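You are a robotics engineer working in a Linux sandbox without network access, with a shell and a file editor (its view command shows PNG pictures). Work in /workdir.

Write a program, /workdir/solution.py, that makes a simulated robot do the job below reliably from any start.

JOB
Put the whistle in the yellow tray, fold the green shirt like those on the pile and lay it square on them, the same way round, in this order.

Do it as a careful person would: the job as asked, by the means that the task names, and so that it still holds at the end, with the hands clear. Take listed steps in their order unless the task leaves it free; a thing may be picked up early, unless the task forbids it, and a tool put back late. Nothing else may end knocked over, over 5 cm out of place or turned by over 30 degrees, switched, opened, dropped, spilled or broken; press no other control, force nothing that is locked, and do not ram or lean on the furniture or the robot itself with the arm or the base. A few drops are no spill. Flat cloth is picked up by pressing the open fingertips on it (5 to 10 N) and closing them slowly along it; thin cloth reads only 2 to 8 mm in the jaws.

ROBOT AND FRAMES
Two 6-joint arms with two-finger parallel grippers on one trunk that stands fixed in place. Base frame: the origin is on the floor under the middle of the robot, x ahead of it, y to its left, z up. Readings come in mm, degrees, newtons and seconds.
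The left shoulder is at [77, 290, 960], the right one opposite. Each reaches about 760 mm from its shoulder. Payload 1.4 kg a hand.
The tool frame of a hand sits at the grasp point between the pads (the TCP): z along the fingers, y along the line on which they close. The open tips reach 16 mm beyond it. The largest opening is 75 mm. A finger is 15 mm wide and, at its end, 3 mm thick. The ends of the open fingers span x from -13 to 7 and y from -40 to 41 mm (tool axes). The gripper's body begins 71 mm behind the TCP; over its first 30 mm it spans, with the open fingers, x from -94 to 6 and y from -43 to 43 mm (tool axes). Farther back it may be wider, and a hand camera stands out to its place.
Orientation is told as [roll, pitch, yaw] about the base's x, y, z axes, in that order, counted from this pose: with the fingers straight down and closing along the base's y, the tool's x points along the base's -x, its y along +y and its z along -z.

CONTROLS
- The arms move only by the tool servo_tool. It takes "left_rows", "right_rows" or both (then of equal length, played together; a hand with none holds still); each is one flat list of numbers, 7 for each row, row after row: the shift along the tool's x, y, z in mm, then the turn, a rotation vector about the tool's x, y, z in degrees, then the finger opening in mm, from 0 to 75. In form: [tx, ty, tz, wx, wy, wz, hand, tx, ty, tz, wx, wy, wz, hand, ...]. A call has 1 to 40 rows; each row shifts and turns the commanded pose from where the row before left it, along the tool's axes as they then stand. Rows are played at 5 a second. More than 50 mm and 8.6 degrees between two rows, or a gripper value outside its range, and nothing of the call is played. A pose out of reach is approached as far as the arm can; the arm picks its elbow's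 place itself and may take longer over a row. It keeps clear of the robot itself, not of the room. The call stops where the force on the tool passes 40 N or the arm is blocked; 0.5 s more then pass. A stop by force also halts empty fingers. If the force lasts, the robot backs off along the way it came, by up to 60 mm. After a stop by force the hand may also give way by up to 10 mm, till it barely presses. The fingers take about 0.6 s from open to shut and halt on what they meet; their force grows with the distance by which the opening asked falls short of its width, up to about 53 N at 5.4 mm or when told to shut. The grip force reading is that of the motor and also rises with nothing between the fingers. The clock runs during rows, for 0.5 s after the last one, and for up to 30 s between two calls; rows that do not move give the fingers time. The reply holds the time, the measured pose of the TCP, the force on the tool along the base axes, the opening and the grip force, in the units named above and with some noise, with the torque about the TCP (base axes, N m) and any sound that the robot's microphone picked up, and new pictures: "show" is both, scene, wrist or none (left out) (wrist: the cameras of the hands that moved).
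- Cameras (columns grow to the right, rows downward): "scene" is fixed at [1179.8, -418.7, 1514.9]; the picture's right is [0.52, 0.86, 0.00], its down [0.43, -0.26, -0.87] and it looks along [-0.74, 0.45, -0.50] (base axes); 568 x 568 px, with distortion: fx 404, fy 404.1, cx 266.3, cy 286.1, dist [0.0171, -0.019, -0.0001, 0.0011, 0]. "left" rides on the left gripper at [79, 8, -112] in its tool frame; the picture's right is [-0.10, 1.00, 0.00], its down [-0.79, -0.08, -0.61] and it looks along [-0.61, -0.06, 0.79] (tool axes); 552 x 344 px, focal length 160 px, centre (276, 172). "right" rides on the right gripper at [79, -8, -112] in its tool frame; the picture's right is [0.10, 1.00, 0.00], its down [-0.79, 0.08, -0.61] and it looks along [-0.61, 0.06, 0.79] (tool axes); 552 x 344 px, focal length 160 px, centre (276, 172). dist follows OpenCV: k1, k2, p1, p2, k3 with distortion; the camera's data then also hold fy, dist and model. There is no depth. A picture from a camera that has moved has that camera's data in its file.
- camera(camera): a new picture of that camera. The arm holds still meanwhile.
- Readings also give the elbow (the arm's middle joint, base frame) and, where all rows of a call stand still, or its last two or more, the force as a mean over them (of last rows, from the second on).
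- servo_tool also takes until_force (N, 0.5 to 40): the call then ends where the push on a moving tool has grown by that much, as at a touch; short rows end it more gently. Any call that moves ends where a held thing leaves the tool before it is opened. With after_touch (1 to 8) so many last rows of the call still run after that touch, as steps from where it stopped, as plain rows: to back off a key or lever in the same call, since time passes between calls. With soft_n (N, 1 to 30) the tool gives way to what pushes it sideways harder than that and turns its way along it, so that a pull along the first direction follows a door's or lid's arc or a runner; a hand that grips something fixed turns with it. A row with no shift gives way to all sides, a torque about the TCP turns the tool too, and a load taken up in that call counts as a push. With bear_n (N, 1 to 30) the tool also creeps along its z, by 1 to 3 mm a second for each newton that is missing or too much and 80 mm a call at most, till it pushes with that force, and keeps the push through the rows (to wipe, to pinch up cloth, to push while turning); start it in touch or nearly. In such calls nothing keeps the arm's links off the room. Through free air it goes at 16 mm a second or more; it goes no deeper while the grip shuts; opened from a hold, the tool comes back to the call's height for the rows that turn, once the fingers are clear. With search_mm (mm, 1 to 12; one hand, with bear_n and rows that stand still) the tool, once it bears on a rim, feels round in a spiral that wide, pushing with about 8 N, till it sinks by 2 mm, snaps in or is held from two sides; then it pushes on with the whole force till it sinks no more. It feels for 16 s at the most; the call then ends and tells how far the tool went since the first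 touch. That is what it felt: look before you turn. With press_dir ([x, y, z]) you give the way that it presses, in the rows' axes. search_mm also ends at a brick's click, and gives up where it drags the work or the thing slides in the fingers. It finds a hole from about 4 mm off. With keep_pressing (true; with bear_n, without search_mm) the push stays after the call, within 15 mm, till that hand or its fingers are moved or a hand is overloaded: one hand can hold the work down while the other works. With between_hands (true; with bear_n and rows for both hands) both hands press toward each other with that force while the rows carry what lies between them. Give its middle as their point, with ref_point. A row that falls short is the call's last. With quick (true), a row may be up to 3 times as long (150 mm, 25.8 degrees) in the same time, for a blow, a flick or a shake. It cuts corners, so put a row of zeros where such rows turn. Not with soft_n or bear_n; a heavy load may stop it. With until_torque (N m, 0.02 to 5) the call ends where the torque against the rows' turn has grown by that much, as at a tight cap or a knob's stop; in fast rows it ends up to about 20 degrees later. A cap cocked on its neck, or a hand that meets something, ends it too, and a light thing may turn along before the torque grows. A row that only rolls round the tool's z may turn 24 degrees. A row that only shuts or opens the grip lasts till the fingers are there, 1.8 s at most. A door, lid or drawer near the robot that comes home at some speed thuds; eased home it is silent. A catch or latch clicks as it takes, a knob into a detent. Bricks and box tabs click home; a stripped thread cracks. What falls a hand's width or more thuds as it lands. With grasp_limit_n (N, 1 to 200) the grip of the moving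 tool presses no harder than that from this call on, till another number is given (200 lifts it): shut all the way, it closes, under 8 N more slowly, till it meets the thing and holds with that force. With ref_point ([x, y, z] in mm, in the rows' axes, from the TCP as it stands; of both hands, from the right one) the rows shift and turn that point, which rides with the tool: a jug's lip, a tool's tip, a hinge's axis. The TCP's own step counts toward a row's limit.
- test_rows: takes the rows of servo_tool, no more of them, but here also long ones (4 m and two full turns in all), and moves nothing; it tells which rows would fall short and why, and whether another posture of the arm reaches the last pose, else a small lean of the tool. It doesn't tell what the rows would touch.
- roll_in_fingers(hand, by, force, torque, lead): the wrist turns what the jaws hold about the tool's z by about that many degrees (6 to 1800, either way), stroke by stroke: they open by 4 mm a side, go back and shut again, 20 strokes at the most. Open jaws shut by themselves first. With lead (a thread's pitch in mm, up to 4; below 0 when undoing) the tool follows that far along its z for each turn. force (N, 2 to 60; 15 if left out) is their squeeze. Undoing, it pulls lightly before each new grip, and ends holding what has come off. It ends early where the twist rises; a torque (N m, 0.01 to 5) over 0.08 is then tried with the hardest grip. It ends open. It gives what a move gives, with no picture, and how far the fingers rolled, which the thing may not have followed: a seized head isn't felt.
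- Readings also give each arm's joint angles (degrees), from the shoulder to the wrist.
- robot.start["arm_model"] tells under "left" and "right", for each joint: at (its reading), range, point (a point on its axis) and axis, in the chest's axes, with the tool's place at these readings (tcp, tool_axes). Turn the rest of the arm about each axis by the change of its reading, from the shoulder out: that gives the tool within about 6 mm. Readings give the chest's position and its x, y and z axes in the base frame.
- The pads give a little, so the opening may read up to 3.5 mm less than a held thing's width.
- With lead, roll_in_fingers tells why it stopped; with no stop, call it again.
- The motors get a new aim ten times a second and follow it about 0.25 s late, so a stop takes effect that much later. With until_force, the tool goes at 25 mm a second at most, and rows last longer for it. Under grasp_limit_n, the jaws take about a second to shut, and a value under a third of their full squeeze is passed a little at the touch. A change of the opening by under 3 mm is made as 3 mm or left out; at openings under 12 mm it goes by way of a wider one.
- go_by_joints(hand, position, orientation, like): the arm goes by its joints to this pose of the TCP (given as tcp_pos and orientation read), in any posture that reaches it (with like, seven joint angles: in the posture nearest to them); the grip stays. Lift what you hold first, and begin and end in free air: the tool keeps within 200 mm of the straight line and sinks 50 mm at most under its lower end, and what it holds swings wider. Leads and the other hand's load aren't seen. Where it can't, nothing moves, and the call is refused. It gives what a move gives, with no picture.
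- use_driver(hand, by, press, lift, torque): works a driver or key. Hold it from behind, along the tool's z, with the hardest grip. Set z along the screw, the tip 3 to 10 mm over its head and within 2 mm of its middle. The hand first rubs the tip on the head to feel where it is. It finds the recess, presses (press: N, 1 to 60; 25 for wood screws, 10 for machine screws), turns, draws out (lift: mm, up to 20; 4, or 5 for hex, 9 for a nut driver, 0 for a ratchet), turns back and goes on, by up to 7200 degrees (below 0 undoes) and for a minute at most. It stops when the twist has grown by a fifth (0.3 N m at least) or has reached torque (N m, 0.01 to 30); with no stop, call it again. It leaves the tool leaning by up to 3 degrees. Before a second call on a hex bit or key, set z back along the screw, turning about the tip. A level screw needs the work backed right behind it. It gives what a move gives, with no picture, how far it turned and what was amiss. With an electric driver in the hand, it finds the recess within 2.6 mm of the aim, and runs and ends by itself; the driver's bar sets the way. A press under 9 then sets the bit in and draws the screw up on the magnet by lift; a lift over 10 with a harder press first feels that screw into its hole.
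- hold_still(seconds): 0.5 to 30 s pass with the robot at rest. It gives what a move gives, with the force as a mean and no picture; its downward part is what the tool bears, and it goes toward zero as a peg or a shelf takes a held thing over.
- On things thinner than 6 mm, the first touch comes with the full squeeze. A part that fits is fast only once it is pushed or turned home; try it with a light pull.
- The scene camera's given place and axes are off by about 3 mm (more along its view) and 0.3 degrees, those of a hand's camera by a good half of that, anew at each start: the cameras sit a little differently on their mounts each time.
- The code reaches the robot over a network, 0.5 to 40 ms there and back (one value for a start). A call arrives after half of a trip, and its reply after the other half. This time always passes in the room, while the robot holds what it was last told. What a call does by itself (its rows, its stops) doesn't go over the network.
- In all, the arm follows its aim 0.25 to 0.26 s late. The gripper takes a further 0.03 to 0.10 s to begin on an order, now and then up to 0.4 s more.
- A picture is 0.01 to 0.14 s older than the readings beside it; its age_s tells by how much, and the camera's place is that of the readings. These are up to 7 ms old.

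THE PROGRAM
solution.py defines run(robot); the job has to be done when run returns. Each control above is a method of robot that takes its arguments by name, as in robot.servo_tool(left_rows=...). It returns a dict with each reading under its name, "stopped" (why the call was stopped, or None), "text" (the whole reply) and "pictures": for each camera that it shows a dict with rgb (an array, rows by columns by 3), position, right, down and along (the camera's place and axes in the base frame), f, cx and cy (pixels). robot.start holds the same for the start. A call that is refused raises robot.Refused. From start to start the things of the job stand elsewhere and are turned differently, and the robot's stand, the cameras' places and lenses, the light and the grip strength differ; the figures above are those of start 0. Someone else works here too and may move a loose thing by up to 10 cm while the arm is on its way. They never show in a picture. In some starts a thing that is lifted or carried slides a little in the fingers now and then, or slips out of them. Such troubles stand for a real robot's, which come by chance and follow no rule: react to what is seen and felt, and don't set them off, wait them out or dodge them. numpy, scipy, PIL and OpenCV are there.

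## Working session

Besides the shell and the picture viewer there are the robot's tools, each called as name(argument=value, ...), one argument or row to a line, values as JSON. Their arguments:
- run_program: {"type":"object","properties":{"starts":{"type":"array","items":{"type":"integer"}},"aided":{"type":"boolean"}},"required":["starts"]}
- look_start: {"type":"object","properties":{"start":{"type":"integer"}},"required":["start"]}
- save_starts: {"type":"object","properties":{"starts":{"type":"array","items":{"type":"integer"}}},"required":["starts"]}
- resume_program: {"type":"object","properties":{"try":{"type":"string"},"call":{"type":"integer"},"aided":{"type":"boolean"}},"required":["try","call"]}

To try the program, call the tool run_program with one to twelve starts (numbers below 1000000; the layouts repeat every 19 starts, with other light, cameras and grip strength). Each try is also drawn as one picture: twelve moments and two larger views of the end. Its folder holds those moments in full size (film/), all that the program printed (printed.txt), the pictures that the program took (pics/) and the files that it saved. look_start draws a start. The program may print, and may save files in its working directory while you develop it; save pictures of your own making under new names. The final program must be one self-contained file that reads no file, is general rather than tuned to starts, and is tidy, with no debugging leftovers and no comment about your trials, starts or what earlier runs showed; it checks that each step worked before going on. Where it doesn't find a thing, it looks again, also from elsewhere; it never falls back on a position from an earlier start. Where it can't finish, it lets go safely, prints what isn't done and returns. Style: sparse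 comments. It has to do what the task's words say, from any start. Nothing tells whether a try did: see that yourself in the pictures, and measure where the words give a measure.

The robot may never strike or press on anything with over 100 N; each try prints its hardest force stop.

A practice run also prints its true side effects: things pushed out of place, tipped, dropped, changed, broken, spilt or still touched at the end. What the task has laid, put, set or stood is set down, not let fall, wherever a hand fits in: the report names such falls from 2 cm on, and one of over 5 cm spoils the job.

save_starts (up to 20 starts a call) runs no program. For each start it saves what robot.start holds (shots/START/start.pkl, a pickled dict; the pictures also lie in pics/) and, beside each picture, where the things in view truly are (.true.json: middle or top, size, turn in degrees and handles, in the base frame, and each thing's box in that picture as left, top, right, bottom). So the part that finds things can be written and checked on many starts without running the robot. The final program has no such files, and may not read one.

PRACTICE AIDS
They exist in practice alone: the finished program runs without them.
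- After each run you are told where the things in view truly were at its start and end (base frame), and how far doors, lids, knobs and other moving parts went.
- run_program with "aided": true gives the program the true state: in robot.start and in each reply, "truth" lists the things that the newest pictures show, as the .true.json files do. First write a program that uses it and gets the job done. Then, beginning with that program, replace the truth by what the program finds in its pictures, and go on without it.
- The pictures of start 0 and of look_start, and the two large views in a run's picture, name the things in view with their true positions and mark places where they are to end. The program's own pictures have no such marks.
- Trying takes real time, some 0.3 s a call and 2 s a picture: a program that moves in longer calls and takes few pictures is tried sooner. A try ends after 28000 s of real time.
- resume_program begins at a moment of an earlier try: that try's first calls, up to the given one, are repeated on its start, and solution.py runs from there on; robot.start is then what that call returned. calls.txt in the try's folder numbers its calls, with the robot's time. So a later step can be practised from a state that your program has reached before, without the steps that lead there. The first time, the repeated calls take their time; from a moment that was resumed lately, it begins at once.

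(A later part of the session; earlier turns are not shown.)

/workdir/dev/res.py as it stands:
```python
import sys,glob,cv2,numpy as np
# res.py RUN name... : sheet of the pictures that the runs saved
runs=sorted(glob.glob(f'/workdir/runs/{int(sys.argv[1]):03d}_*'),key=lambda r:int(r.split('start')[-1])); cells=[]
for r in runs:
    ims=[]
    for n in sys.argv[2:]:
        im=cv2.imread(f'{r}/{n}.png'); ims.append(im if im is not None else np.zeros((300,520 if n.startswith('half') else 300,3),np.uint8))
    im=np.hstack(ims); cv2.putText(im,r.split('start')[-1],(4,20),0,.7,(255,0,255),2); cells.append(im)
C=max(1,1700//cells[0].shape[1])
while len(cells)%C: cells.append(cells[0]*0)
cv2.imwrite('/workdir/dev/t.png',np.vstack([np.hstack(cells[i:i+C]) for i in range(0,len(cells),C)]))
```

run_program(
  starts=[23,28,30,33,38,39,40,41,43,44,45,46],
  aided=true,
)

```text
start 23: the program ran to its end; ended at 256 s after 109 calls; force stops 0; side effects: none; picture: runs/015_start23/film.png
truly, at the start (base frame, mm): whistle middle [529.0, -203.0, 749.0], turned 38.0 degrees; tray top [568.0, -321.0, 744.0], turned -84.0 degrees; green soccer shirt middle [422.0, 163.0, 742.0], its own corners (two of the hem, then the upper outer ends) [[199.0, 285.0, 742.0], [239.0, -14.0, 742.0], [552.0, -52.0, 743.0], [491.0, 404.0, 743.0]], the middle of its top edge [600.0, 186.0, 742.0], 100% lying open; folded red soccer shirt middle [354.0, -232.0, 770.0], turned -86.0 degrees; folded blue soccer shirt middle [361.0, -237.0, 750.0], turned -88.0 degrees; yellow tray middle [568.0, -321.0, 753.0], turned -84.0 degrees
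truly, at the end (base frame, mm): whistle middle [570.0, -325.0, 753.0], turned 15.0 degrees; tray top [568.0, -321.0, 744.0], turned -84.0 degrees; green soccer shirt middle [331.0, -232.0, 792.0], its own corners (two of the hem, then the upper outer ends) [[417.0, -190.0, 782.0], [412.0, -257.0, 782.0], [374.0, -256.0, 782.0], [343.0, -254.0, 788.0]], the middle of its top edge [428.0, -206.0, 792.0], 31% lying open; bar drawing middle [360.0, 680.0, 876.0], its own corners [[238.0, 807.0, 876.0], [267.0, 530.0, 877.0], [482.0, 553.0, 876.0], [453.0, 830.0, 876.0]], 100% lying open; folded red soccer shirt middle [354.0, -232.0, 770.0], turned -86.0 degrees; folded blue soccer shirt middle [361.0, -237.0, 750.0], turned -88.0 degrees; bar unit top drawer middle [382.0, 680.0, 793.0], slid to 0.0 (shut 0.0, open 420.0); yellow tray middle [568.0, -321.0, 753.0], turned -84.0 degrees; work gloves middle [626.0, 678.0, 889.0], turned -82.0 degrees
truly, parts that move: bar unit top drawer slides from 0 (shut) to 420 (open) mm: 0 at the start, 0 to 0 on the way, 0 at the end; bar unit second drawer slides from 0 (shut) to 420 (open) mm: 0 at the start, 0 to 0 on the way, 0 at the end

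start 28: the program ran to its end; ended at 221 s after 94 calls; force stops 0; side effects: none; picture: runs/015_start28/film.png
truly, at the start (base frame, mm): whistle middle [534.0, 32.0, 749.0], turned 8.0 degrees; tray top [529.0, -114.0, 744.0], turned -104.0 degrees; green soccer shirt middle [384.0, 276.0, 742.0], its own corners (two of the hem, then the upper outer ends) [[167.0, 409.0, 742.0], [192.0, 109.0, 742.0], [504.0, 56.0, 743.0], [465.0, 514.0, 743.0]], the middle of its top edge [563.0, 292.0, 742.0], 100% lying open; folded red soccer shirt middle [291.0, -79.0, 770.0], turned -73.0 degrees; folded blue soccer shirt middle [299.0, -79.0, 750.0], turned -75.0 degrees; yellow tray middle [529.0, -114.0, 753.0], turned -104.0 degrees
truly, at the end (base frame, mm): whistle middle [538.0, -114.0, 753.0], turned 13.0 degrees; tray top [529.0, -114.0, 744.0], turned -104.0 degrees; green soccer shirt middle [292.0, -84.0, 796.0], its own corners (two of the hem, then the upper outer ends) [[371.0, -52.0, 782.0], [375.0, -81.0, 782.0], [334.0, -64.0, 784.0], [287.0, -89.0, 789.0]], the middle of its top edge [373.0, -41.0, 793.0], 27% lying open; folded red soccer shirt middle [291.0, -79.0, 770.0], turned -73.0 degrees; bar drawing middle [310.0, 830.0, 876.0], its own corners [[188.0, 957.0, 876.0], [217.0, 680.0, 877.0], [432.0, 703.0, 876.0], [403.0, 980.0, 876.0]], 100% lying open; folded blue soccer shirt middle [299.0, -79.0, 750.0], turned -75.0 degrees; bar unit top drawer middle [332.0, 830.0, 793.0], slid to 0.0 (shut 0.0, open 420.0); yellow tray middle [529.0, -114.0, 753.0], turned -104.0 degrees
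truly, parts that move: bar unit top drawer slides from 0 (shut) to 420 (open) mm: 0 at the start, 0 to 0 on the way, 0 at the end

start 30: the program ran to its end; ended at 220 s after 89 calls; force stops 0; side effects: none; picture: runs/015_start30/film.png
truly, at the start (base frame, mm): whistle middle [589.0, 6.0, 749.0], turned -17.0 degrees; tray top [538.0, -165.0, 744.0], turned -78.0 degrees; green soccer shirt middle [399.0, 286.0, 742.0], its own corners (two of the hem, then the upper outer ends) [[186.0, 426.0, 742.0], [202.0, 125.0, 742.0], [512.0, 62.0, 743.0], [488.0, 521.0, 743.0]], the middle of its top edge [579.0, 296.0, 742.0], 100% lying open; folded red soccer shirt middle [297.0, -85.0, 770.0], turned -94.0 degrees; folded blue soccer shirt middle [302.0, -92.0, 750.0], turned -96.0 degrees; yellow tray middle [538.0, -165.0, 753.0], turned -78.0 degrees
truly, at the end (base frame, mm): whistle middle [535.0, -167.0, 753.0], turned 6.0 degrees; tray top [538.0, -165.0, 744.0], turned -78.0 degrees; green soccer shirt middle [281.0, -79.0, 792.0], its own corners (two of the hem, then the upper outer ends) [[358.0, -71.0, 782.0], [365.0, -164.0, 782.0], [327.0, -104.0, 782.0], [278.0, -111.0, 786.0]], the middle of its top edge [375.0, -63.0, 793.0], 31% lying open; folded red soccer shirt middle [297.0, -85.0, 770.0], turned -94.0 degrees; folded blue soccer shirt middle [302.0, -92.0, 750.0], turned -96.0 degrees; bar drawing middle [310.0, 830.0, 876.0], its own corners [[188.0, 957.0, 876.0], [217.0, 680.0, 877.0], [432.0, 703.0, 876.0], [403.0, 980.0, 876.0]], 100% lying open; yellow tray middle [538.0, -165.0, 753.0], turned -78.0 degrees; bar unit top drawer middle [332.0, 830.0, 793.0], slid to 0.0 (shut 0.0, open 420.0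)
truly, parts that move: bar unit top drawer slides from 0 (shut) to 420 (open) mm: 0 at the start, 0 to 0 on the way, 0 at the end

start 33: the program ran to its end; ended at 227 s after 94 calls; force stops 0; side effects: none; picture: runs/015_start33/film.png
truly, at the start (base frame, mm): whistle middle [552.0, -174.0, 749.0], turned -25.0 degrees; tray top [540.0, -295.0, 744.0], turned -78.0 degrees; green soccer shirt middle [434.0, 140.0, 742.0], its own corners (two of the hem, then the upper outer ends) [[220.0, 278.0, 742.0], [238.0, -22.0, 742.0], [548.0, -83.0, 743.0], [521.0, 376.0, 743.0]], the middle of its top edge [614.0, 151.0, 742.0], 100% lying open; folded red soccer shirt middle [315.0, -189.0, 770.0], turned -89.0 degrees; folded blue soccer shirt middle [322.0, -196.0, 750.0], turned -92.0 degrees; yellow tray middle [540.0, -295.0, 753.0], turned -78.0 degrees
truly, at the end (base frame, mm): whistle middle [540.0, -294.0, 753.0], turned -22.0 degrees; tray top [540.0, -295.0, 744.0], turned -78.0 degrees; green soccer shirt middle [268.0, -188.0, 790.0], its own corners (two of the hem, then the upper outer ends) [[368.0, -140.0, 784.0], [360.0, -213.0, 782.0], [290.0, -199.0, 781.0], [274.0, -221.0, 801.0]], the middle of its top edge [358.0, -173.0, 793.0], 29% lying open; bar drawing middle [360.0, 680.0, 876.0], its own corners [[238.0, 807.0, 876.0], [267.0, 530.0, 877.0], [482.0, 553.0, 876.0], [453.0, 830.0, 876.0]], 100% lying open; bar unit top drawer middle [382.0, 680.0, 793.0], slid to 0.0 (shut 0.0, open 420.0); folded red soccer shirt middle [315.0, -189.0, 770.0], turned -89.0 degrees; folded blue soccer shirt middle [322.0, -196.0, 750.0], turned -92.0 degrees; yellow tray middle [540.0, -295.0, 753.0], turned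 -78.0 degrees; work gloves middle [626.0, 678.0, 889.0], turned -82.0 degrees
truly, parts that move: bar unit top drawer slides from 0 (shut) to 420 (open) mm: 0 at the start, 0 to 0 on the way, 0 at the end; bar unit second drawer slides from 0 (shut) to 420 (open) mm: 0 at the start, 0 to 0 on the way, 0 at the end
Not done: fold the green shirt and lay it square on the pile (its edges are not within 25 mm of the pile's)

start 38: the program ran to its end; ended at 223 s after 94 calls; force stops 0; side effects: none; picture: runs/015_start38/film.png
truly, at the start (base frame, mm): whistle middle [573.0, -120.0, 749.0], turned -167.0 degrees; tray top [574.0, -224.0, 744.0], turned -87.0 degrees; green soccer shirt middle [415.0, 237.0, 742.0], its own corners (two of the hem, then the upper outer ends) [[222.0, 402.0, 742.0], [199.0, 102.0, 742.0], [498.0, 0.0, 743.0], [533.0, 459.0, 743.0]], the middle of its top edge [594.0, 223.0, 742.0], 100% lying open; folded red soccer shirt middle [301.0, -147.0, 770.0], turned -85.0 degrees; folded blue soccer shirt middle [308.0, -152.0, 750.0], turned -87.0 degrees; yellow tray middle [574.0, -224.0, 753.0], turned -87.0 degrees
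truly, at the end (base frame, mm): whistle middle [576.0, -216.0, 753.0], turned -168.0 degrees; tray top [574.0, -224.0, 744.0], turned -87.0 degrees; green soccer shirt middle [283.0, -147.0, 792.0], its own corners (two of the hem, then the upper outer ends) [[358.0, -123.0, 782.0], [383.0, -185.0, 782.0], [349.0, -169.0, 782.0], [266.0, -164.0, 783.0]], the middle of its top edge [375.0, -123.0, 787.0], 31% lying open; folded red soccer shirt middle [301.0, -147.0, 770.0], turned -85.0 degrees; folded blue soccer shirt middle [308.0, -151.0, 750.0], turned -87.0 degrees; bar drawing middle [310.0, 780.0, 876.0], its own corners [[188.0, 907.0, 876.0], [217.0, 630.0, 877.0], [432.0, 653.0, 876.0], [403.0, 930.0, 876.0]], 100% lying open; bar unit top drawer middle [332.0, 780.0, 793.0], slid to 0.0 (shut 0.0, open 420.0); yellow tray middle [574.0, -224.0, 753.0], turned -87.0 degrees
truly, parts that move: bar unit top drawer slides from 0 (shut) to 420 (open) mm: 0 at the start, 0 to 0 on the way, 0 at the end; bar unit second drawer slides from 0 (shut) to 420 (open) mm: 0 at the start, 0 to 0 on the way, 0 at the end

start 39: the program ran to its end; ended at 200 s after 89 calls; force stops 0; side effects: none; picture: runs/015_start39/film.png
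truly, at the start (base frame, mm): whistle middle [591.0, -101.0, 749.0], turned -58.0 degrees; tray top [515.0, -239.0, 744.0], turned -91.0 degrees; green soccer shirt middle [387.0, 200.0, 742.0], its own corners (two of the hem, then the upper outer ends) [[186.0, 356.0, 742.0], [178.0, 55.0, 742.0], [482.0, -33.0, 743.0], [494.0, 427.0, 743.0]], the middle of its top edge [567.0, 195.0, 742.0], 100% lying open; folded red soccer shirt middle [284.0, -223.0, 770.0], turned -83.0 degrees; folded blue soccer shirt middle [291.0, -226.0, 750.0], turned -86.0 degrees; yellow tray middle [515.0, -239.0, 753.0], turned -91.0 degrees
truly, at the end (base frame, mm): whistle middle [509.0, -236.0, 753.0], turned -72.0 degrees; tray top [515.0, -239.0, 744.0], turned -91.0 degrees; green soccer shirt middle [272.0, -223.0, 792.0], its own corners (two of the hem, then the upper outer ends) [[342.0, -200.0, 782.0], [377.0, -262.0, 782.0], [319.0, -219.0, 782.0], [267.0, -256.0, 788.0]], the middle of its top edge [366.0, -195.0, 785.0], 30% lying open; folded red soccer shirt middle [284.0, -223.0, 770.0], turned -83.0 degrees; folded blue soccer shirt middle [291.0, -226.0, 750.0], turned -86.0 degrees; bar drawing middle [310.0, 730.0, 876.0], its own corners [[188.0, 857.0, 876.0], [217.0, 580.0, 877.0], [432.0, 603.0, 876.0], [403.0, 880.0, 876.0]], 100% lying open; bar unit top drawer middle [332.0, 730.0, 793.0], slid to 0.0 (shut 0.0, open 420.0); yellow tray middle [515.0, -239.0, 753.0], turned -91.0 degrees; work gloves middle [576.0, 728.0, 889.0], turned -82.0 degrees
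truly, parts that move: bar unit top drawer slides from 0 (shut) to 420 (open) mm: 0 at the start, 0 to 0 on the way, 0 at the end; bar unit second drawer slides from 0 (shut) to 420 (open) mm: 0 at the start, 0 to 0 on the way, 0 at the end

start 40: the program ran to its end; ended at 214 s after 89 calls; force stops 0; side effects: none; picture: runs/015_start40/film.png
truly, at the start (base frame, mm): whistle middle [489.0, -19.0, 749.0], turned -124.0 degrees; tray top [575.0, -148.0, 744.0], turned -73.0 degrees; green soccer shirt middle [375.0, 297.0, 742.0], its own corners (two of the hem, then the upper outer ends) [[169.0, 446.0, 742.0], [171.0, 145.0, 742.0], [478.0, 68.0, 743.0], [474.0, 528.0, 743.0]], the middle of its top edge [555.0, 299.0, 742.0], 100% lying open; folded red soccer shirt middle [296.0, -81.0, 770.0], turned -106.0 degrees; folded blue soccer shirt middle [297.0, -90.0, 750.0], turned -109.0 degrees; yellow tray middle [575.0, -148.0, 753.0], turned -73.0 degrees
truly, at the end (base frame, mm): whistle middle [580.0, -139.0, 753.0], turned -142.0 degrees; tray top [575.0, -148.0, 744.0], turned -73.0 degrees; green soccer shirt middle [289.0, -75.0, 792.0], its own corners (two of the hem, then the upper outer ends) [[375.0, -90.0, 782.0], [356.0, -138.0, 782.0], [328.0, -87.0, 782.0], [272.0, -112.0, 791.0]], the middle of its top edge [386.0, -80.0, 792.0], 30% lying open; folded red soccer shirt middle [296.0, -81.0, 770.0], turned -106.0 degrees; folded blue soccer shirt middle [297.0, -90.0, 750.0], turned -109.0 degrees; bar drawing middle [310.0, 830.0, 876.0], its own corners [[188.0, 957.0, 876.0], [217.0, 680.0, 877.0], [432.0, 703.0, 876.0], [403.0, 980.0, 876.0]], 100% lying open; bar unit top drawer middle [332.0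, 830.0, 793.0], slid to 0.0 (shut 0.0, open 420.0); yellow tray middle [575.0, -148.0, 753.0], turned -73.0 degrees
truly, parts that move: bar unit top drawer slides from 0 (shut) to 420 (open) mm: 0 at the start, 0 to 0 on the way, 0 at the end

start 41: the program ran to its end; ended at 322 s after 169 calls; force stops 0; side effects: none; picture: runs/015_start41/film.png
truly, at the start (base frame, mm): whistle middle [494.0, -65.0, 749.0], turned 34.0 degrees; tray top [623.0, -126.0, 744.0], turned -118.0 degrees; green soccer shirt middle [423.0, 250.0, 742.0], its own corners (two of the hem, then the upper outer ends) [[187.0, 345.0, 742.0], [262.0, 53.0, 742.0], [578.0, 52.0, 743.0], [463.0, 498.0, 743.0]], the middle of its top edge [597.0, 295.0, 742.0], 100% lying open; folded red soccer shirt middle [292.0, -154.0, 770.0], turned -91.0 degrees; folded blue soccer shirt middle [298.0, -161.0, 750.0], turned -93.0 degrees
truly, at the end (base frame, mm): whistle middle [625.0, -131.0, 753.0], turned 19.0 degrees; tray top [626.0, -130.0, 744.0], turned -118.0 degrees; green soccer shirt middle [275.0, -151.0, 791.0], its own corners (two of the hem, then the upper outer ends) [[351.0, -142.0, 782.0], [365.0, -213.0, 782.0], [324.0, -175.0, 782.0], [281.0, -178.0, 792.0]], the middle of its top edge [375.0, -137.0, 784.0], 31% lying open; folded red soccer shirt middle [291.0, -154.0, 770.0], turned -91.0 degrees; folded blue soccer shirt middle [298.0, -161.0, 750.0], turned -93.0 degrees; bar drawing middle [310.0, 780.0, 876.0], its own corners [[188.0, 907.0, 876.0], [217.0, 630.0, 877.0], [432.0, 653.0, 876.0], [403.0, 930.0, 876.0]], 100% lying open; bar unit top drawer middle [332.0, 780.0, 793.0], slid to 0.0 (shut 0.0, open 420.0)
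truly, parts that move: bar unit top drawer slides from 0 (shut) to 420 (open) mm: 0 at the start, 0 to 0 on the way, 0 at the end; bar unit second drawer slides from 0 (shut) to 420 (open) mm: 0 at the start, 0 to 0 on the way, 0 at the end

start 43: the program ran to its end; ended at 209 s after 89 calls; force stops 0; side effects: none; picture: runs/015_start43/film.png
truly, at the start (base frame, mm): whistle middle [586.0, -102.0, 749.0], turned -101.0 degrees; tray top [552.0, -244.0, 744.0], turned -86.0 degrees; green soccer shirt middle [401.0, 193.0, 742.0], its own corners (two of the hem, then the upper outer ends) [[198.0, 347.0, 742.0], [193.0, 46.0, 742.0], [498.0, -39.0, 743.0], [506.0, 421.0, 743.0]], the middle of its top edge [581.0, 190.0, 742.0], 100% lying open; folded red soccer shirt middle [299.0, -187.0, 770.0], turned -96.0 degrees; folded blue soccer shirt middle [304.0, -194.0, 750.0], turned -98.0 degrees; yellow tray middle [552.0, -244.0, 753.0], turned -86.0 degrees
truly, at the end (base frame, mm): whistle middle [559.0, -224.0, 753.0], turned -129.0 degrees; tray top [552.0, -244.0, 744.0], turned -86.0 degrees; green soccer shirt middle [282.0, -180.0, 793.0], its own corners (two of the hem, then the upper outer ends) [[374.0, -167.0, 782.0], [369.0, -226.0, 782.0], [335.0, -181.0, 782.0], [274.0, -218.0, 798.0]], the middle of its top edge [377.0, -174.0, 788.0], 29% lying open; folded red soccer shirt middle [299.0, -187.0, 770.0], turned -96.0 degrees; bar drawing middle [310.0, 730.0, 876.0], its own corners [[188.0, 857.0, 876.0], [217.0, 580.0, 877.0], [432.0, 603.0, 876.0], [403.0, 880.0, 876.0]], 100% lying open; folded blue soccer shirt middle [304.0, -194.0, 750.0], turned -98.0 degrees; bar unit top drawer middle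 [332.0, 730.0, 793.0], slid to 0.0 (shut 0.0, open 420.0); yellow tray middle [552.0, -244.0, 753.0], turned -86.0 degrees; work gloves middle [576.0, 728.0, 889.0], turned -82.0 degrees
truly, parts that move: bar unit top drawer slides from 0 (shut) to 420 (open) mm: 0 at the start, 0 to 0 on the way, 0 at the end; bar unit second drawer slides from 0 (shut) to 420 (open) mm: 0 at the start, 0 to 0 on the way, 0 at the end

start 44: the program ran to its end; ended at 214 s after 89 calls; force stops 0; side effects: none; picture: runs/015_start44/film.png
truly, at the start (base frame, mm): whistle middle [392.0, -68.0, 749.0], turned -157.0 degrees; tray top [584.0, -145.0, 744.0], turned -117.0 degrees; green soccer shirt middle [396.0, 194.0, 742.0], its own corners (two of the hem, then the upper outer ends) [[182.0, 332.0, 742.0], [200.0, 32.0, 742.0], [510.0, -29.0, 743.0], [483.0, 430.0, 743.0]], the middle of its top edge [576.0, 205.0, 742.0], 100% lying open; folded red soccer shirt middle [284.0, -210.0, 770.0], turned -86.0 degrees; folded blue soccer shirt middle [292.0, -216.0, 750.0], turned -89.0 degrees; yellow tray middle [584.0, -145.0, 753.0], turned -117.0 degrees
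truly, at the end (base frame, mm): whistle middle [586.0, -142.0, 753.0], turned -168.0 degrees; tray top [584.0, -145.0, 744.0], turned -117.0 degrees; green soccer shirt middle [267.0, -206.0, 792.0], its own corners (two of the hem, then the upper outer ends) [[355.0, -172.0, 782.0], [366.0, -232.0, 782.0], [308.0, -199.0, 782.0], [259.0, -249.0, 797.0]], the middle of its top edge [359.0, -181.0, 789.0], 30% lying open; folded red soccer shirt middle [285.0, -210.0, 770.0], turned -86.0 degrees; folded blue soccer shirt middle [292.0, -216.0, 750.0], turned -89.0 degrees; bar drawing middle [310.0, 730.0, 876.0], its own corners [[188.0, 857.0, 876.0], [217.0, 580.0, 877.0], [432.0, 603.0, 876.0], [403.0, 880.0, 876.0]], 100% lying open; bar unit top drawer middle [332.0, 730.0, 793.0], slid to 0.0 (shut 0.0, open 420.0); bar unit second drawer middle [329.0, 730.0, 653.0], slid to 0.0 (shut 0.0, open 420.0); work gloves middle [576.0, 728.0, 889.0], turned -82.0 degrees
truly, parts that move: bar unit top drawer slides from 0 (shut) to 420 (open) mm: 0 at the start, 0 to 0 on the way, 0 at the end; bar unit second drawer slides from 0 (shut) to 420 (open) mm: 0 at the start, 0 to 0 on the way, 0 at the end

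start 45: the program ran to its end; ended at 221 s after 89 calls; force stops 0; side effects: none; picture: runs/015_start45/film.png
truly, at the start (base frame, mm): whistle middle [488.0, -174.0, 749.0], turned -104.0 degrees; tray top [604.0, -303.0, 744.0], turned -79.0 degrees; green soccer shirt middle [434.0, 131.0, 742.0], its own corners (two of the hem, then the upper outer ends) [[221.0, 271.0, 742.0], [237.0, -30.0, 742.0], [547.0, -93.0, 743.0], [523.0, 366.0, 743.0]], the middle of its top edge [614.0, 141.0, 742.0], 100% lying open; folded red soccer shirt middle [311.0, -252.0, 770.0], turned -86.0 degrees; folded blue soccer shirt middle [318.0, -257.0, 750.0], turned -88.0 degrees; yellow tray middle [604.0, -303.0, 753.0], turned -79.0 degrees
truly, at the end (base frame, mm): whistle middle [597.0, -300.0, 753.0], turned -144.0 degrees; tray top [604.0, -303.0, 744.0], turned -79.0 degrees; green soccer shirt middle [303.0, -251.0, 792.0], its own corners (two of the hem, then the upper outer ends) [[382.0, -222.0, 782.0], [408.0, -303.0, 781.0], [346.0, -261.0, 782.0], [292.0, -283.0, 794.0]], the middle of its top edge [393.0, -228.0, 788.0], 31% lying open; folded red soccer shirt middle [311.0, -252.0, 770.0], turned -86.0 degrees; bar drawing middle [310.0, 680.0, 876.0], its own corners [[188.0, 807.0, 876.0], [217.0, 530.0, 877.0], [432.0, 553.0, 876.0], [403.0, 830.0, 876.0]], 100% lying open; folded blue soccer shirt middle [318.0, -257.0, 750.0], turned -88.0 degrees; bar unit top drawer middle [332.0, 680.0, 793.0], slid to 0.0 (shut 0.0, open 420.0); work gloves middle [576.0, 678.0, 889.0], turned -82.0 degrees; yellow tray middle [604.0, -303.0, 753.0], turned -79.0 degrees
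truly, parts that move: bar unit top drawer slides from 0 (shut) to 420 (open) mm: 0 at the start, 0 to 0 on the way, 0 at the end; bar unit second drawer slides from 0 (shut) to 420 (open) mm: 0 at the start, 0 to 0 on the way, 0 at the end; orbital sander switch slides from 0 (shut) to 13 (open) mm: 0 at the start, 0 to 0 on the way, 0 at the end

start 46: the program ran to its end; ended at 225 s after 94 calls; force stops 0; side effects: none; picture: runs/015_start46/film.png
truly, at the start (base frame, mm): whistle middle [560.0, -67.0, 749.0], turned -17.0 degrees; tray top [558.0, -276.0, 744.0], turned -90.0 degrees; green soccer shirt middle [420.0, 185.0, 742.0], its own corners (two of the hem, then the upper outer ends) [[176.0, 255.0, 742.0], [281.0, -28.0, 742.0], [595.0, 4.0, 743.0], [435.0, 436.0, 743.0]], the middle of its top edge [589.0, 247.0, 742.0], 100% lying open; folded red soccer shirt middle [272.0, -139.0, 770.0], turned -96.0 degrees; folded blue soccer shirt middle [277.0, -146.0, 750.0], turned -98.0 degrees; yellow tray middle [558.0, -276.0, 753.0], turned -90.0 degrees
truly, at the end (base frame, mm): whistle middle [555.0, -277.0, 753.0], turned -11.0 degrees; tray top [558.0, -276.0, 744.0], turned -90.0 degrees; green soccer shirt middle [269.0, -140.0, 793.0], its own corners (two of the hem, then the upper outer ends) [[345.0, -134.0, 782.0], [359.0, -213.0, 776.0], [329.0, -178.0, 783.0], [259.0, -169.0, 786.0]], the middle of its top edge [364.0, -130.0, 793.0], 30% lying open; bar drawing middle [310.0, 730.0, 876.0], its own corners [[188.0, 857.0, 876.0], [217.0, 580.0, 877.0], [432.0, 603.0, 876.0], [403.0, 880.0, 876.0]], 100% lying open; bar unit top drawer middle [332.0, 730.0, 793.0], slid to 0.0 (shut 0.0, open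 420.0); folded red soccer shirt middle [272.0, -139.0, 770.0], turned -96.0 degrees; folded blue soccer shirt middle [277.0, -146.0, 750.0], turned -98.0 degrees; yellow tray middle [558.0, -276.0, 753.0], turned -90.0 degrees; work gloves middle [576.0, 728.0, 889.0], turned -82.0 degrees
truly, parts that move: bar unit top drawer slides from 0 (shut) to 420 (open) mm: 0 at the start, 0 to 0 on the way, 0 at the end; bar unit second drawer slides from 0 (shut) to 420 (open) mm: 0 at the start, 0 to 0 on the way, 0 at the end; orbital sander switch slides from 0 (shut) to 13 (open) mm: 0 at the start, 0 to 0 on the way, 0 at the end
```

```bash
cd /workdir/dev; python res.py 15 end pat; for s in 23 28 30 33 38 39 40 41 43 44 45 46; do echo "== $s"; grep -E "lay |end |TRUTH|pat" ../runs/015_start$s/log.txt | sed 's/corners.*neck/neck/' | tr '\n' ';' | sed 's/t[0-9]* //g; s/TRUTH //g'; echo; done
```

```text
== 23
lay 0 [-1 19] 7.6 4.8;neck [84 23] top 823.0;lay 1 [9 5] 7.6 4.8;neck [86 25] top 825.0;lay 2 [-3 8] 7.6 4.8;neck [78 24] top 822.0;end [-114 -105] [92 98] [206 203] (([-53, 4]), 6.0);neck [79 22] top 820.0;pa790.1;neck [77 23] top 820.0;pa789.7;neck [76 21] top 817.0;
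== 28
lay 0 [-70 -21] 5.5 6.6;neck [66 -23] top 877.0;lay 1 [8 6] 5.5 6.6;neck [101 22] top 835.0;lay 2 [1 -2] 5.5 6.6;neck [92 15] top 837.0;end [-90 -102] [107 79] [197 182] (([-29, 1]), 4.0);neck [90 12] top 832.0;pa789.9;neck [90 12] top 821.0;pa788.9;neck [90 12] top 821.0;
== 30
lay 0 [3 5] 6.8 5.3;neck [79 26] top 827.0;lay 1 [4 -4] 6.8 5.3;neck [76 29] top 822.0;end [-105 -102] [91 97] [196 199] (([-45, 7]), 6.0);neck [75 28] top 818.0;pa788.9;neck [75 28] top 817.0;pa789.5;neck [76 27] top 814.0;
== 33
lay 0 [24 22] 6.6 6.6;neck [75 17] top 827.0;lay 1 [9 -6] 6.6 6.4;neck [51 19] top 823.0;lay 2 [5 -4] 6.6 6.4;neck [44 18] top 821.0;end [-133 -99] [59 94] [192 193] (([-84, 10]), 0.0);neck [45 16] top 816.0;pa791.1;neck [44 17] top 816.0;pa792.8;neck [43 15] top 812.0;
== 38
lay 0 [-6 9] 7.0 7.0;neck [81 22] top 827.0;lay 1 [9 -1] 7.0 6.7;neck [87 26] top 830.0;lay 2 [1 -10] 6.7 6.7;neck [77 21] top 830.0;end [-108 -104] [95 97] [203 201] (([-44, 0]), 6.0);neck [77 20] top 829.0;pa795.5;neck [77 20] top 829.0;pa792.9;neck [76 17] top 827.0;
== 39
lay 0 [-0 9] 7.2 5.8;neck [87 19] top 828.0;lay 1 [-0 3] 7.2 5.8;neck [86 21] top 824.0;end [-106 -97] [106 94] [213 191] (([-35, -3]), 6.0);neck [86 19] top 823.0;pa791.6;neck [86 20] top 823.0;pa792.6;neck [85 18] top 818.0;
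== 40
lay 0 [-6 -9] 7.0 6.7;neck [80 27] top 822.0;lay 1 [-0 0] 7.0 6.7;neck [87 28] top 828.0;end [-96 -95] [102 92] [198 187] (([-35, 6]), 4.0);neck [86 27] top 827.0;pa791.3;neck [86 27] top 825.0;pa791.1;neck [86 26] top 815.0;
== 41
lay 0 [3 12] 6.6 4.8;neck [86 18] top 828.0;lay 1 [-2 -8] 6.6 4.6;neck [84 19] top 826.0;end [-105 -101] [101 96] [206 197] (([-43, 10]), 2.500000000000001);neck [83 18] top 825.0;pa790.8;neck [84 19] top 825.0;pa791.3;neck [84 18] top 822.0;
== 43
lay 0 [-0 4] 6.7 6.8;neck [78 24] top 821.0;lay 1 [-0 -1] 6.7 6.5;neck [78 25] top 822.0;end [-111 -95] [96 91] [208 186] (([-44, 7]), 3.0);neck [79 23] top 823.0;pa791.6;neck [78 24] top 819.0;pa793.2;neck [76 21] top 818.0;
== 44
lay 0 [4 -0] 6.7 6.1;neck [82 20] top 823.0;lay 1 [-1 2] 6.4 4.9;neck [78 23] top 823.0;end [-107 -93] [95 95] [202 189] (([-47, 7]), 6.000000000000001);neck [77 24] top 822.0;pa791.6;neck [76 24] top 822.0;pa793.9;neck [76 24] top 817.0;
== 45
lay 0 [-5 6] 6.2 5.5;neck [77 19] top 822.0;lay 1 [6 4] 6.2 5.2;neck [85 22] top 821.0;end [-96 -100] [103 94] [199 193] (([-35, 1]), 4.0);neck [85 20] top 819.0;pa793.6;neck [85 21] top 816.0;pa794.9;neck [83 18] top 816.0;
== 46
lay 0 [-13 23] 6.4 6.6;neck [87 22] top 825.0;lay 1 [12 -2] 6.3 6.4;neck [101 24] top 822.0;lay 2 [-1 -1] 6.2 6.3;neck [91 26] top 822.0;end [-93 -110] [108 94] [202 204] (([-32, 3]), 8.0);neck [91 21] top 822.0;pa791.3;neck [91 21] top 822.0;pa792.8;neck [91 19] top 818.0;
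```

View /workdir/dev/t.png

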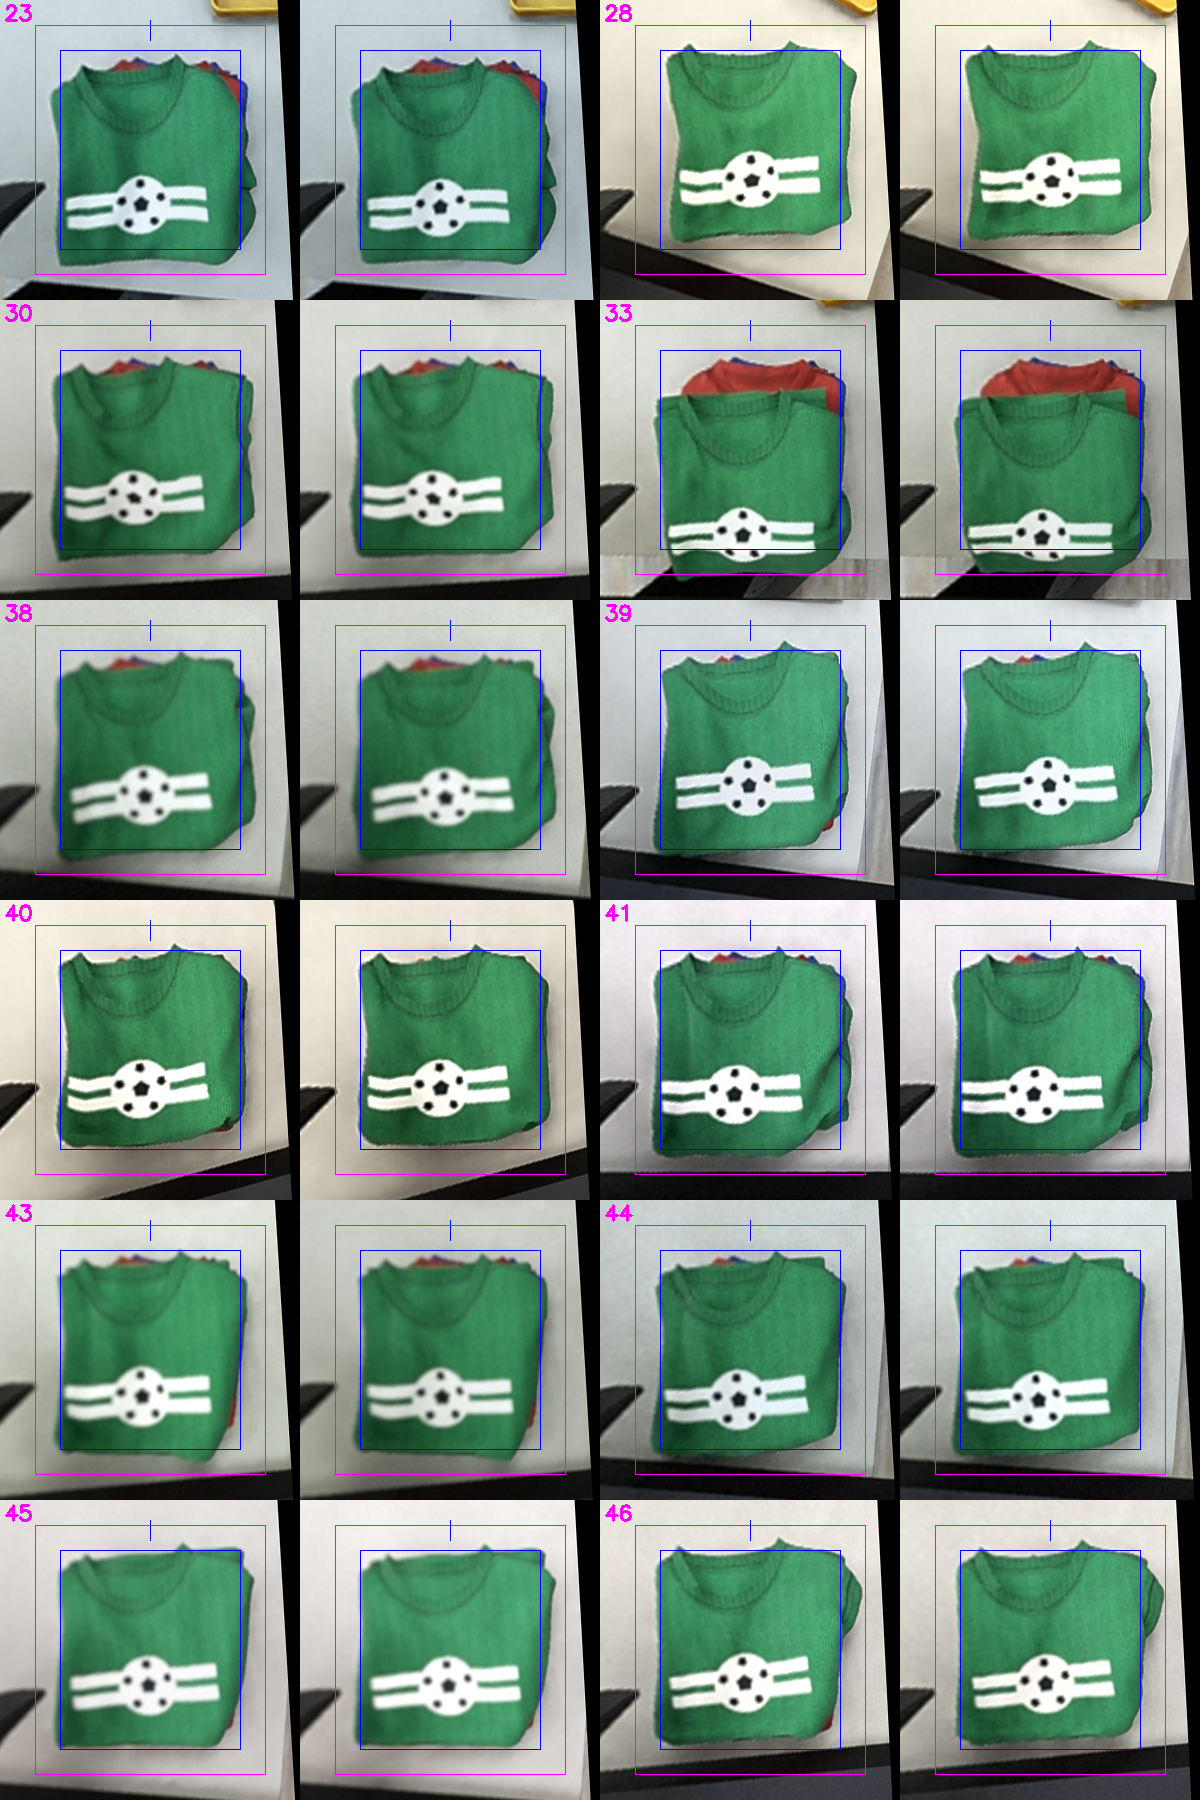

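```bash
cd /workdir/dev; head -60 ../runs/015_start41/log.txt | cut -c1-170 | grep -v again; echo; grep -v again ../runs/015_start23/log.txt | head -16| cut -c1-170; echo; grep -E "TEXT|PLAN|MOVED|MISS" ../runs/015_*/log.txt | cut -c14-200; grep -E "edges|half|pinch" ../runs/015_start28/log.txt ../runs/015_start33/log.txt | cut -c14-; python res.py 15 lay0 lay1 lay2
```

```text
t21 calib [3 -1 -3 -20 -3 20 -29 -24 13 2 12 2 28 23 -48 183 -44 52 -17 26 25 -1 1 -0] 214 127 183 118 167
t21 map (465 261 15d f0.76) (289 -155 0d f0.41) (619 -125 63d f0.90)
t21 map-truth [-4 -0] [-3 -1]
t26 whistle (488 -64 54d f0.71)
t26 grasp 16.5 right [21 -15 54] [17 -20 40] False
t30 seen (483 -72 50d f0.88)
t34 grasped [488 -66 745] 21.8
t39 placed [613 -130 752] 21.8
t45 in tray? (619 -125 63d f0.90) (620 -124 61d f0.47) None
t50 whistle (611 -130 33d f0.86)
t50 grasp 14.4 right [14 -22 33] [13 -23 30] False
t53 seen (610 -137 35d f0.94)
t58 grasped [615 -135 745] 21.8
t62 placed [613 -127 751] 21.8
t69 in tray? (620 -124 61d f0.47) (620 -122 62d f0.47) None
t74 whistle (611 -127 31d f0.86)
t74 grasp 14.2 right [14 -22 31] [13 -23 30] False
t78 seen (613 -132 35d f0.95)
t82 grasped [621 -127 746] 21.8
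t86 placed [614 -126 753] 21.8
t92 in tray? (620 -122 62d f0.47) (620 -122 62d f0.47) None
t98 whistle (609 -128 31d f0.86)
t98 grasp 14.2 right [13 -22 31] [13 -23 30] False
t101 seen (608 -134 34d f0.95)
t106 grasped [611 -135 743] 22.0
t110 placed [614 -126 748] 22.0
t116 in tray? (620 -122 62d f0.47) (622 -124 62d f0.45) None
t122 whistle (614 -125 33d f0.85)
t122 grasp 14.4 right [14 -22 33] [13 -23 30] False
t126 seen (612 -132 36d f0.94)
t130 grasped [618 -125 745] 22.0
t134 placed [618 -128 752] 22.0
t140 in tray? (622 -124 62d f0.45) (620 -126 64d f0.44) None
t146 whistle (617 -131 21d f0.87)
t146 grasp 13.6 right [9 -24 21] [9 -24 20] False
t149 seen (615 -138 27d f0.96)
t154 grasped [616 -138 745] 21.8
t158 placed [613 -128 754] 21.8
t164 in tray? (620 -126 64d f0.44) (622 -126 64d f0.46) [([0, 2]), ([34, -16])]
t184 pinch right [-2 11 -3] [22 9 -68] w 4.4
t200 pinch left [-1 2 -2] [-0 0 -75] w 4.0
t210 release 3.6 4.0
t218 half (348 118 30d f0.67) [-51 -55 -58 -60 -60] [136 143 132 142 131]
t235 pinch right [0 2 2] [8 -7 47] w 6.2
t251 pinch left [-14 -5 4] [-12 21 29] w 6.8
t270 edges [-74 -81 -117 -123] [102 101 107 107] [-81 -85 -87 -79]
t270 lay 0 [3 12] 6.6 4.8
t270 TRUTH corners [65 91] [-111 76] [-75 -74] [79 -79] neck [86 18] top 828.0
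t286 edges [-91 -109 -119 -115] [105 111 113 107] [-103 -103 -103 -99]
t286 lay 1 [-2 -8] 6.6 4.6
t286 TRUTH corners [63 90] [-115 73] [-77 -97] [79 -81] neck [84 19] top 826.0

t21 calib [0 2 -3 -20 22 -16 -61 -57 43 2 8 -6 -51 6 -4 -208 -10 84 17 7 7 -1 0 -0] 192 126 169 125 263
t21 map (473 167 8d f0.65) (356 -231 5d f0.42) (576 -320 7d f0.73)
t21 map-truth [4 -1] [2 1]
t28 whistle (533 -203 43d f0.60)
t28 grasp 11.6 right [12 -13 43] [6 -17 20] False
t31 seen (522 -211 53d f0.87)
t36 grasped [528 -204 745] 21.6
t40 placed [569 -323 752] 21.6
t47 in tray? (576 -320 7d f0.73) (568 -322 8d f0.49) [([-7, -9]), ([27, 9])]
t51 MOVED
t75 calib [-1 1 -3 -17 20 -17 -50 -44 44 3 7 -7 -51 8 -6 -209 -18 74 18 8 8 -1 0 -1] 176 142 169 127 267
t101 pinch right [1 4 0] [6 1 -74] w 4.4
t117 pinch left [-0 2 1] [0 -0 -82] w 4.0
t128 release 4.0 4.0
t135 half (350 88 30d f0.61) [-53 -55 -57 -58 -58] [131 142 130 137 127]
t146 TEXT stopped in row 7 (right hand): the held thing left the tool; the commanded pose is now the measured one

tart23/log.txt:t51 MOVED
tart23/log.txt:t146 TEXT stopped in row 7 (right hand): the held thing left the tool; the commanded pose is now the measured one
tart23/log.txt:t152 PLAN gap 18 {} {'left': ([383, 213, 788]), 'right': ([274, 149, 756])}
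tart28/log.txt:t124 TEXT right hand out of reach, approached as far as the arm can: row 2 (row 2: the arm would meet the robot's body; short by 3.0 mm and 2.0 degrees)
tart28/log.txt:t132 TEXT stopped in row 10 (left hand): the held thing left the tool; the commanded pose is now the measured one
tart28/log.txt:t151 TEXT right hand out of reach, approached as far as the arm can: row 12 (row 12: the arm would meet the robot's body; short by 6.0 mm and 1.0 degrees)
tart28/log.txt:t166 TEXT right hand out of reach, approached as far as the arm can: row 17 (row 17: the arm would meet the robot's body; short by 8.0 mm and 0.0 degrees)
tart28/log.txt:t181 TEXT right hand out of reach, approached as far as the arm can: row 16 (row 16: the arm would meet the robot's body; short by 10.0 mm and 1.0 degrees)
tart33/log.txt:t120 TEXT stopped in row 8 (right hand): the held thing left the tool; the commanded pose is now the measured one
tart33/log.txt:t125 PLAN gap 17 {} {'left': ([385, 211, 788]), 'right': ([275, 150, 756])}
tart39/log.txt:t107 TEXT stopped in row 9 (right hand): the held thing left the tool; the commanded pose is now the measured one
tart39/log.txt:t108 PLAN gap 17 {} {'left': ([395, 213, 788]), 'right': ([278, 154, 756])}
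tart43/log.txt:t119 PLAN gap 19 {} {'left': ([385, 213, 788]), 'right': ([280, 151, 756])}
tart44/log.txt:t120 TEXT stopped in row 8 (right hand): the held thing left the tool; the commanded pose is now the measured one
tart44/log.txt:t126 PLAN gap 17 {} {'left': ([383, 211, 788]), 'right': ([277, 152, 756])}
tart45/log.txt:t127 PLAN gap 17 {} {'left': ([383, 213, 788]), 'right': ([271, 149, 756])}
tart28/log.txt:t66 pinch right [1 4 -2] [18 1 93] w 3.5
tart28/log.txt:t84 pinch left [2 3 -0] [1 0 -85] w 4.3
tart28/log.txt:t105 half (348 180 30d f0.68) [-50 -52 -54 -56 -56] [141 141 136 134 129]
tart28/log.txt:t123 pinch right [8 12 3] [22 -15 54] w 7.0
tart28/log.txt:t133 pinch left [-15 -7 6] [-11 19 30] w 5.9
tart28/log.txt:t151 edges [-119 -208 -202 -175] [59 57 40 24] [-113 -114 -117 -118]
tart28/log.txt:t166 edges [-86 -93 -93 -92] [93 104 113 115] [-85 -87 -90 -95]
tart28/log.txt:t181 edges [-102 -102 -97 -102] [91 102 105 104] [-94 -96 -98 -100]
tart33/log.txt:t65 pinch right [-2 -2 0] [0 -0 93] w 3.5
tart33/log.txt:t82 pinch left [-2 3 2] [1 1 -87] w 3.5
tart33/log.txt:t108 half (352 86 30d f0.66) [-50 -53 -54 -55 -54] [133 141 138 139 134]
tart33/log.txt:t125 pinch right [-3 1 9] [3 -3 30] w 7.0
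tart33/log.txt:t140 pinch left [-9 -12 7] [-17 25 33] w 7.0
tart33/log.txt:t160 edges [-79 -95 -79 -58] [123 127 128 126] [-73 -73 -72 -75]
tart33/log.txt:t175 edges [-109 -107 -63 -54] [103 105 100 102] [-103 -108 -94 -99]
tart33/log.txt:t190 edges [-113 -91 -83 -68] [97 99 98 98] [-101 -101 -94 -97]
tart33/log.txt:t198 NOT DONE its edges are not within 25 mm of the pile's[ WARN:0@0.046] global loadsave.cpp:275 findDecoder imread_('/workdir/runs/015_start30/lay2.png'): can't open/read file: check file path/integrity
[ WARN:0@0.074] global loadsave.cpp:275 findDecoder imread_('/workdir/runs/015_start39/lay2.png'): can't open/read file: check file path/integrity
[ WARN:0@0.081] global loadsave.cpp:275 findDecoder imread_('/workdir/runs/015_start40/lay2.png'): can't open/read file: check file path/integrity
[ WARN:0@0.089] global loadsave.cpp:275 findDecoder imread_('/workdir/runs/015_start41/lay2.png'): can't open/read file: check file path/integrity
[ WARN:0@0.096] global loadsave.cpp:275 findDecoder imread_('/workdir/runs/015_start43/lay2.png'): can't open/read file: check file path/integrity
[ WARN:0@0.103] global loadsave.cpp:275 findDecoder imread_('/workdir/runs/015_start44/lay2.png'): can't open/read file: check file path/integrity
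[ WARN:0@0.109] global loadsave.cpp:275 findDecoder imread_('/workdir/runs/015_start45/lay2.png'): can't open/read file: check file path/integrity
```

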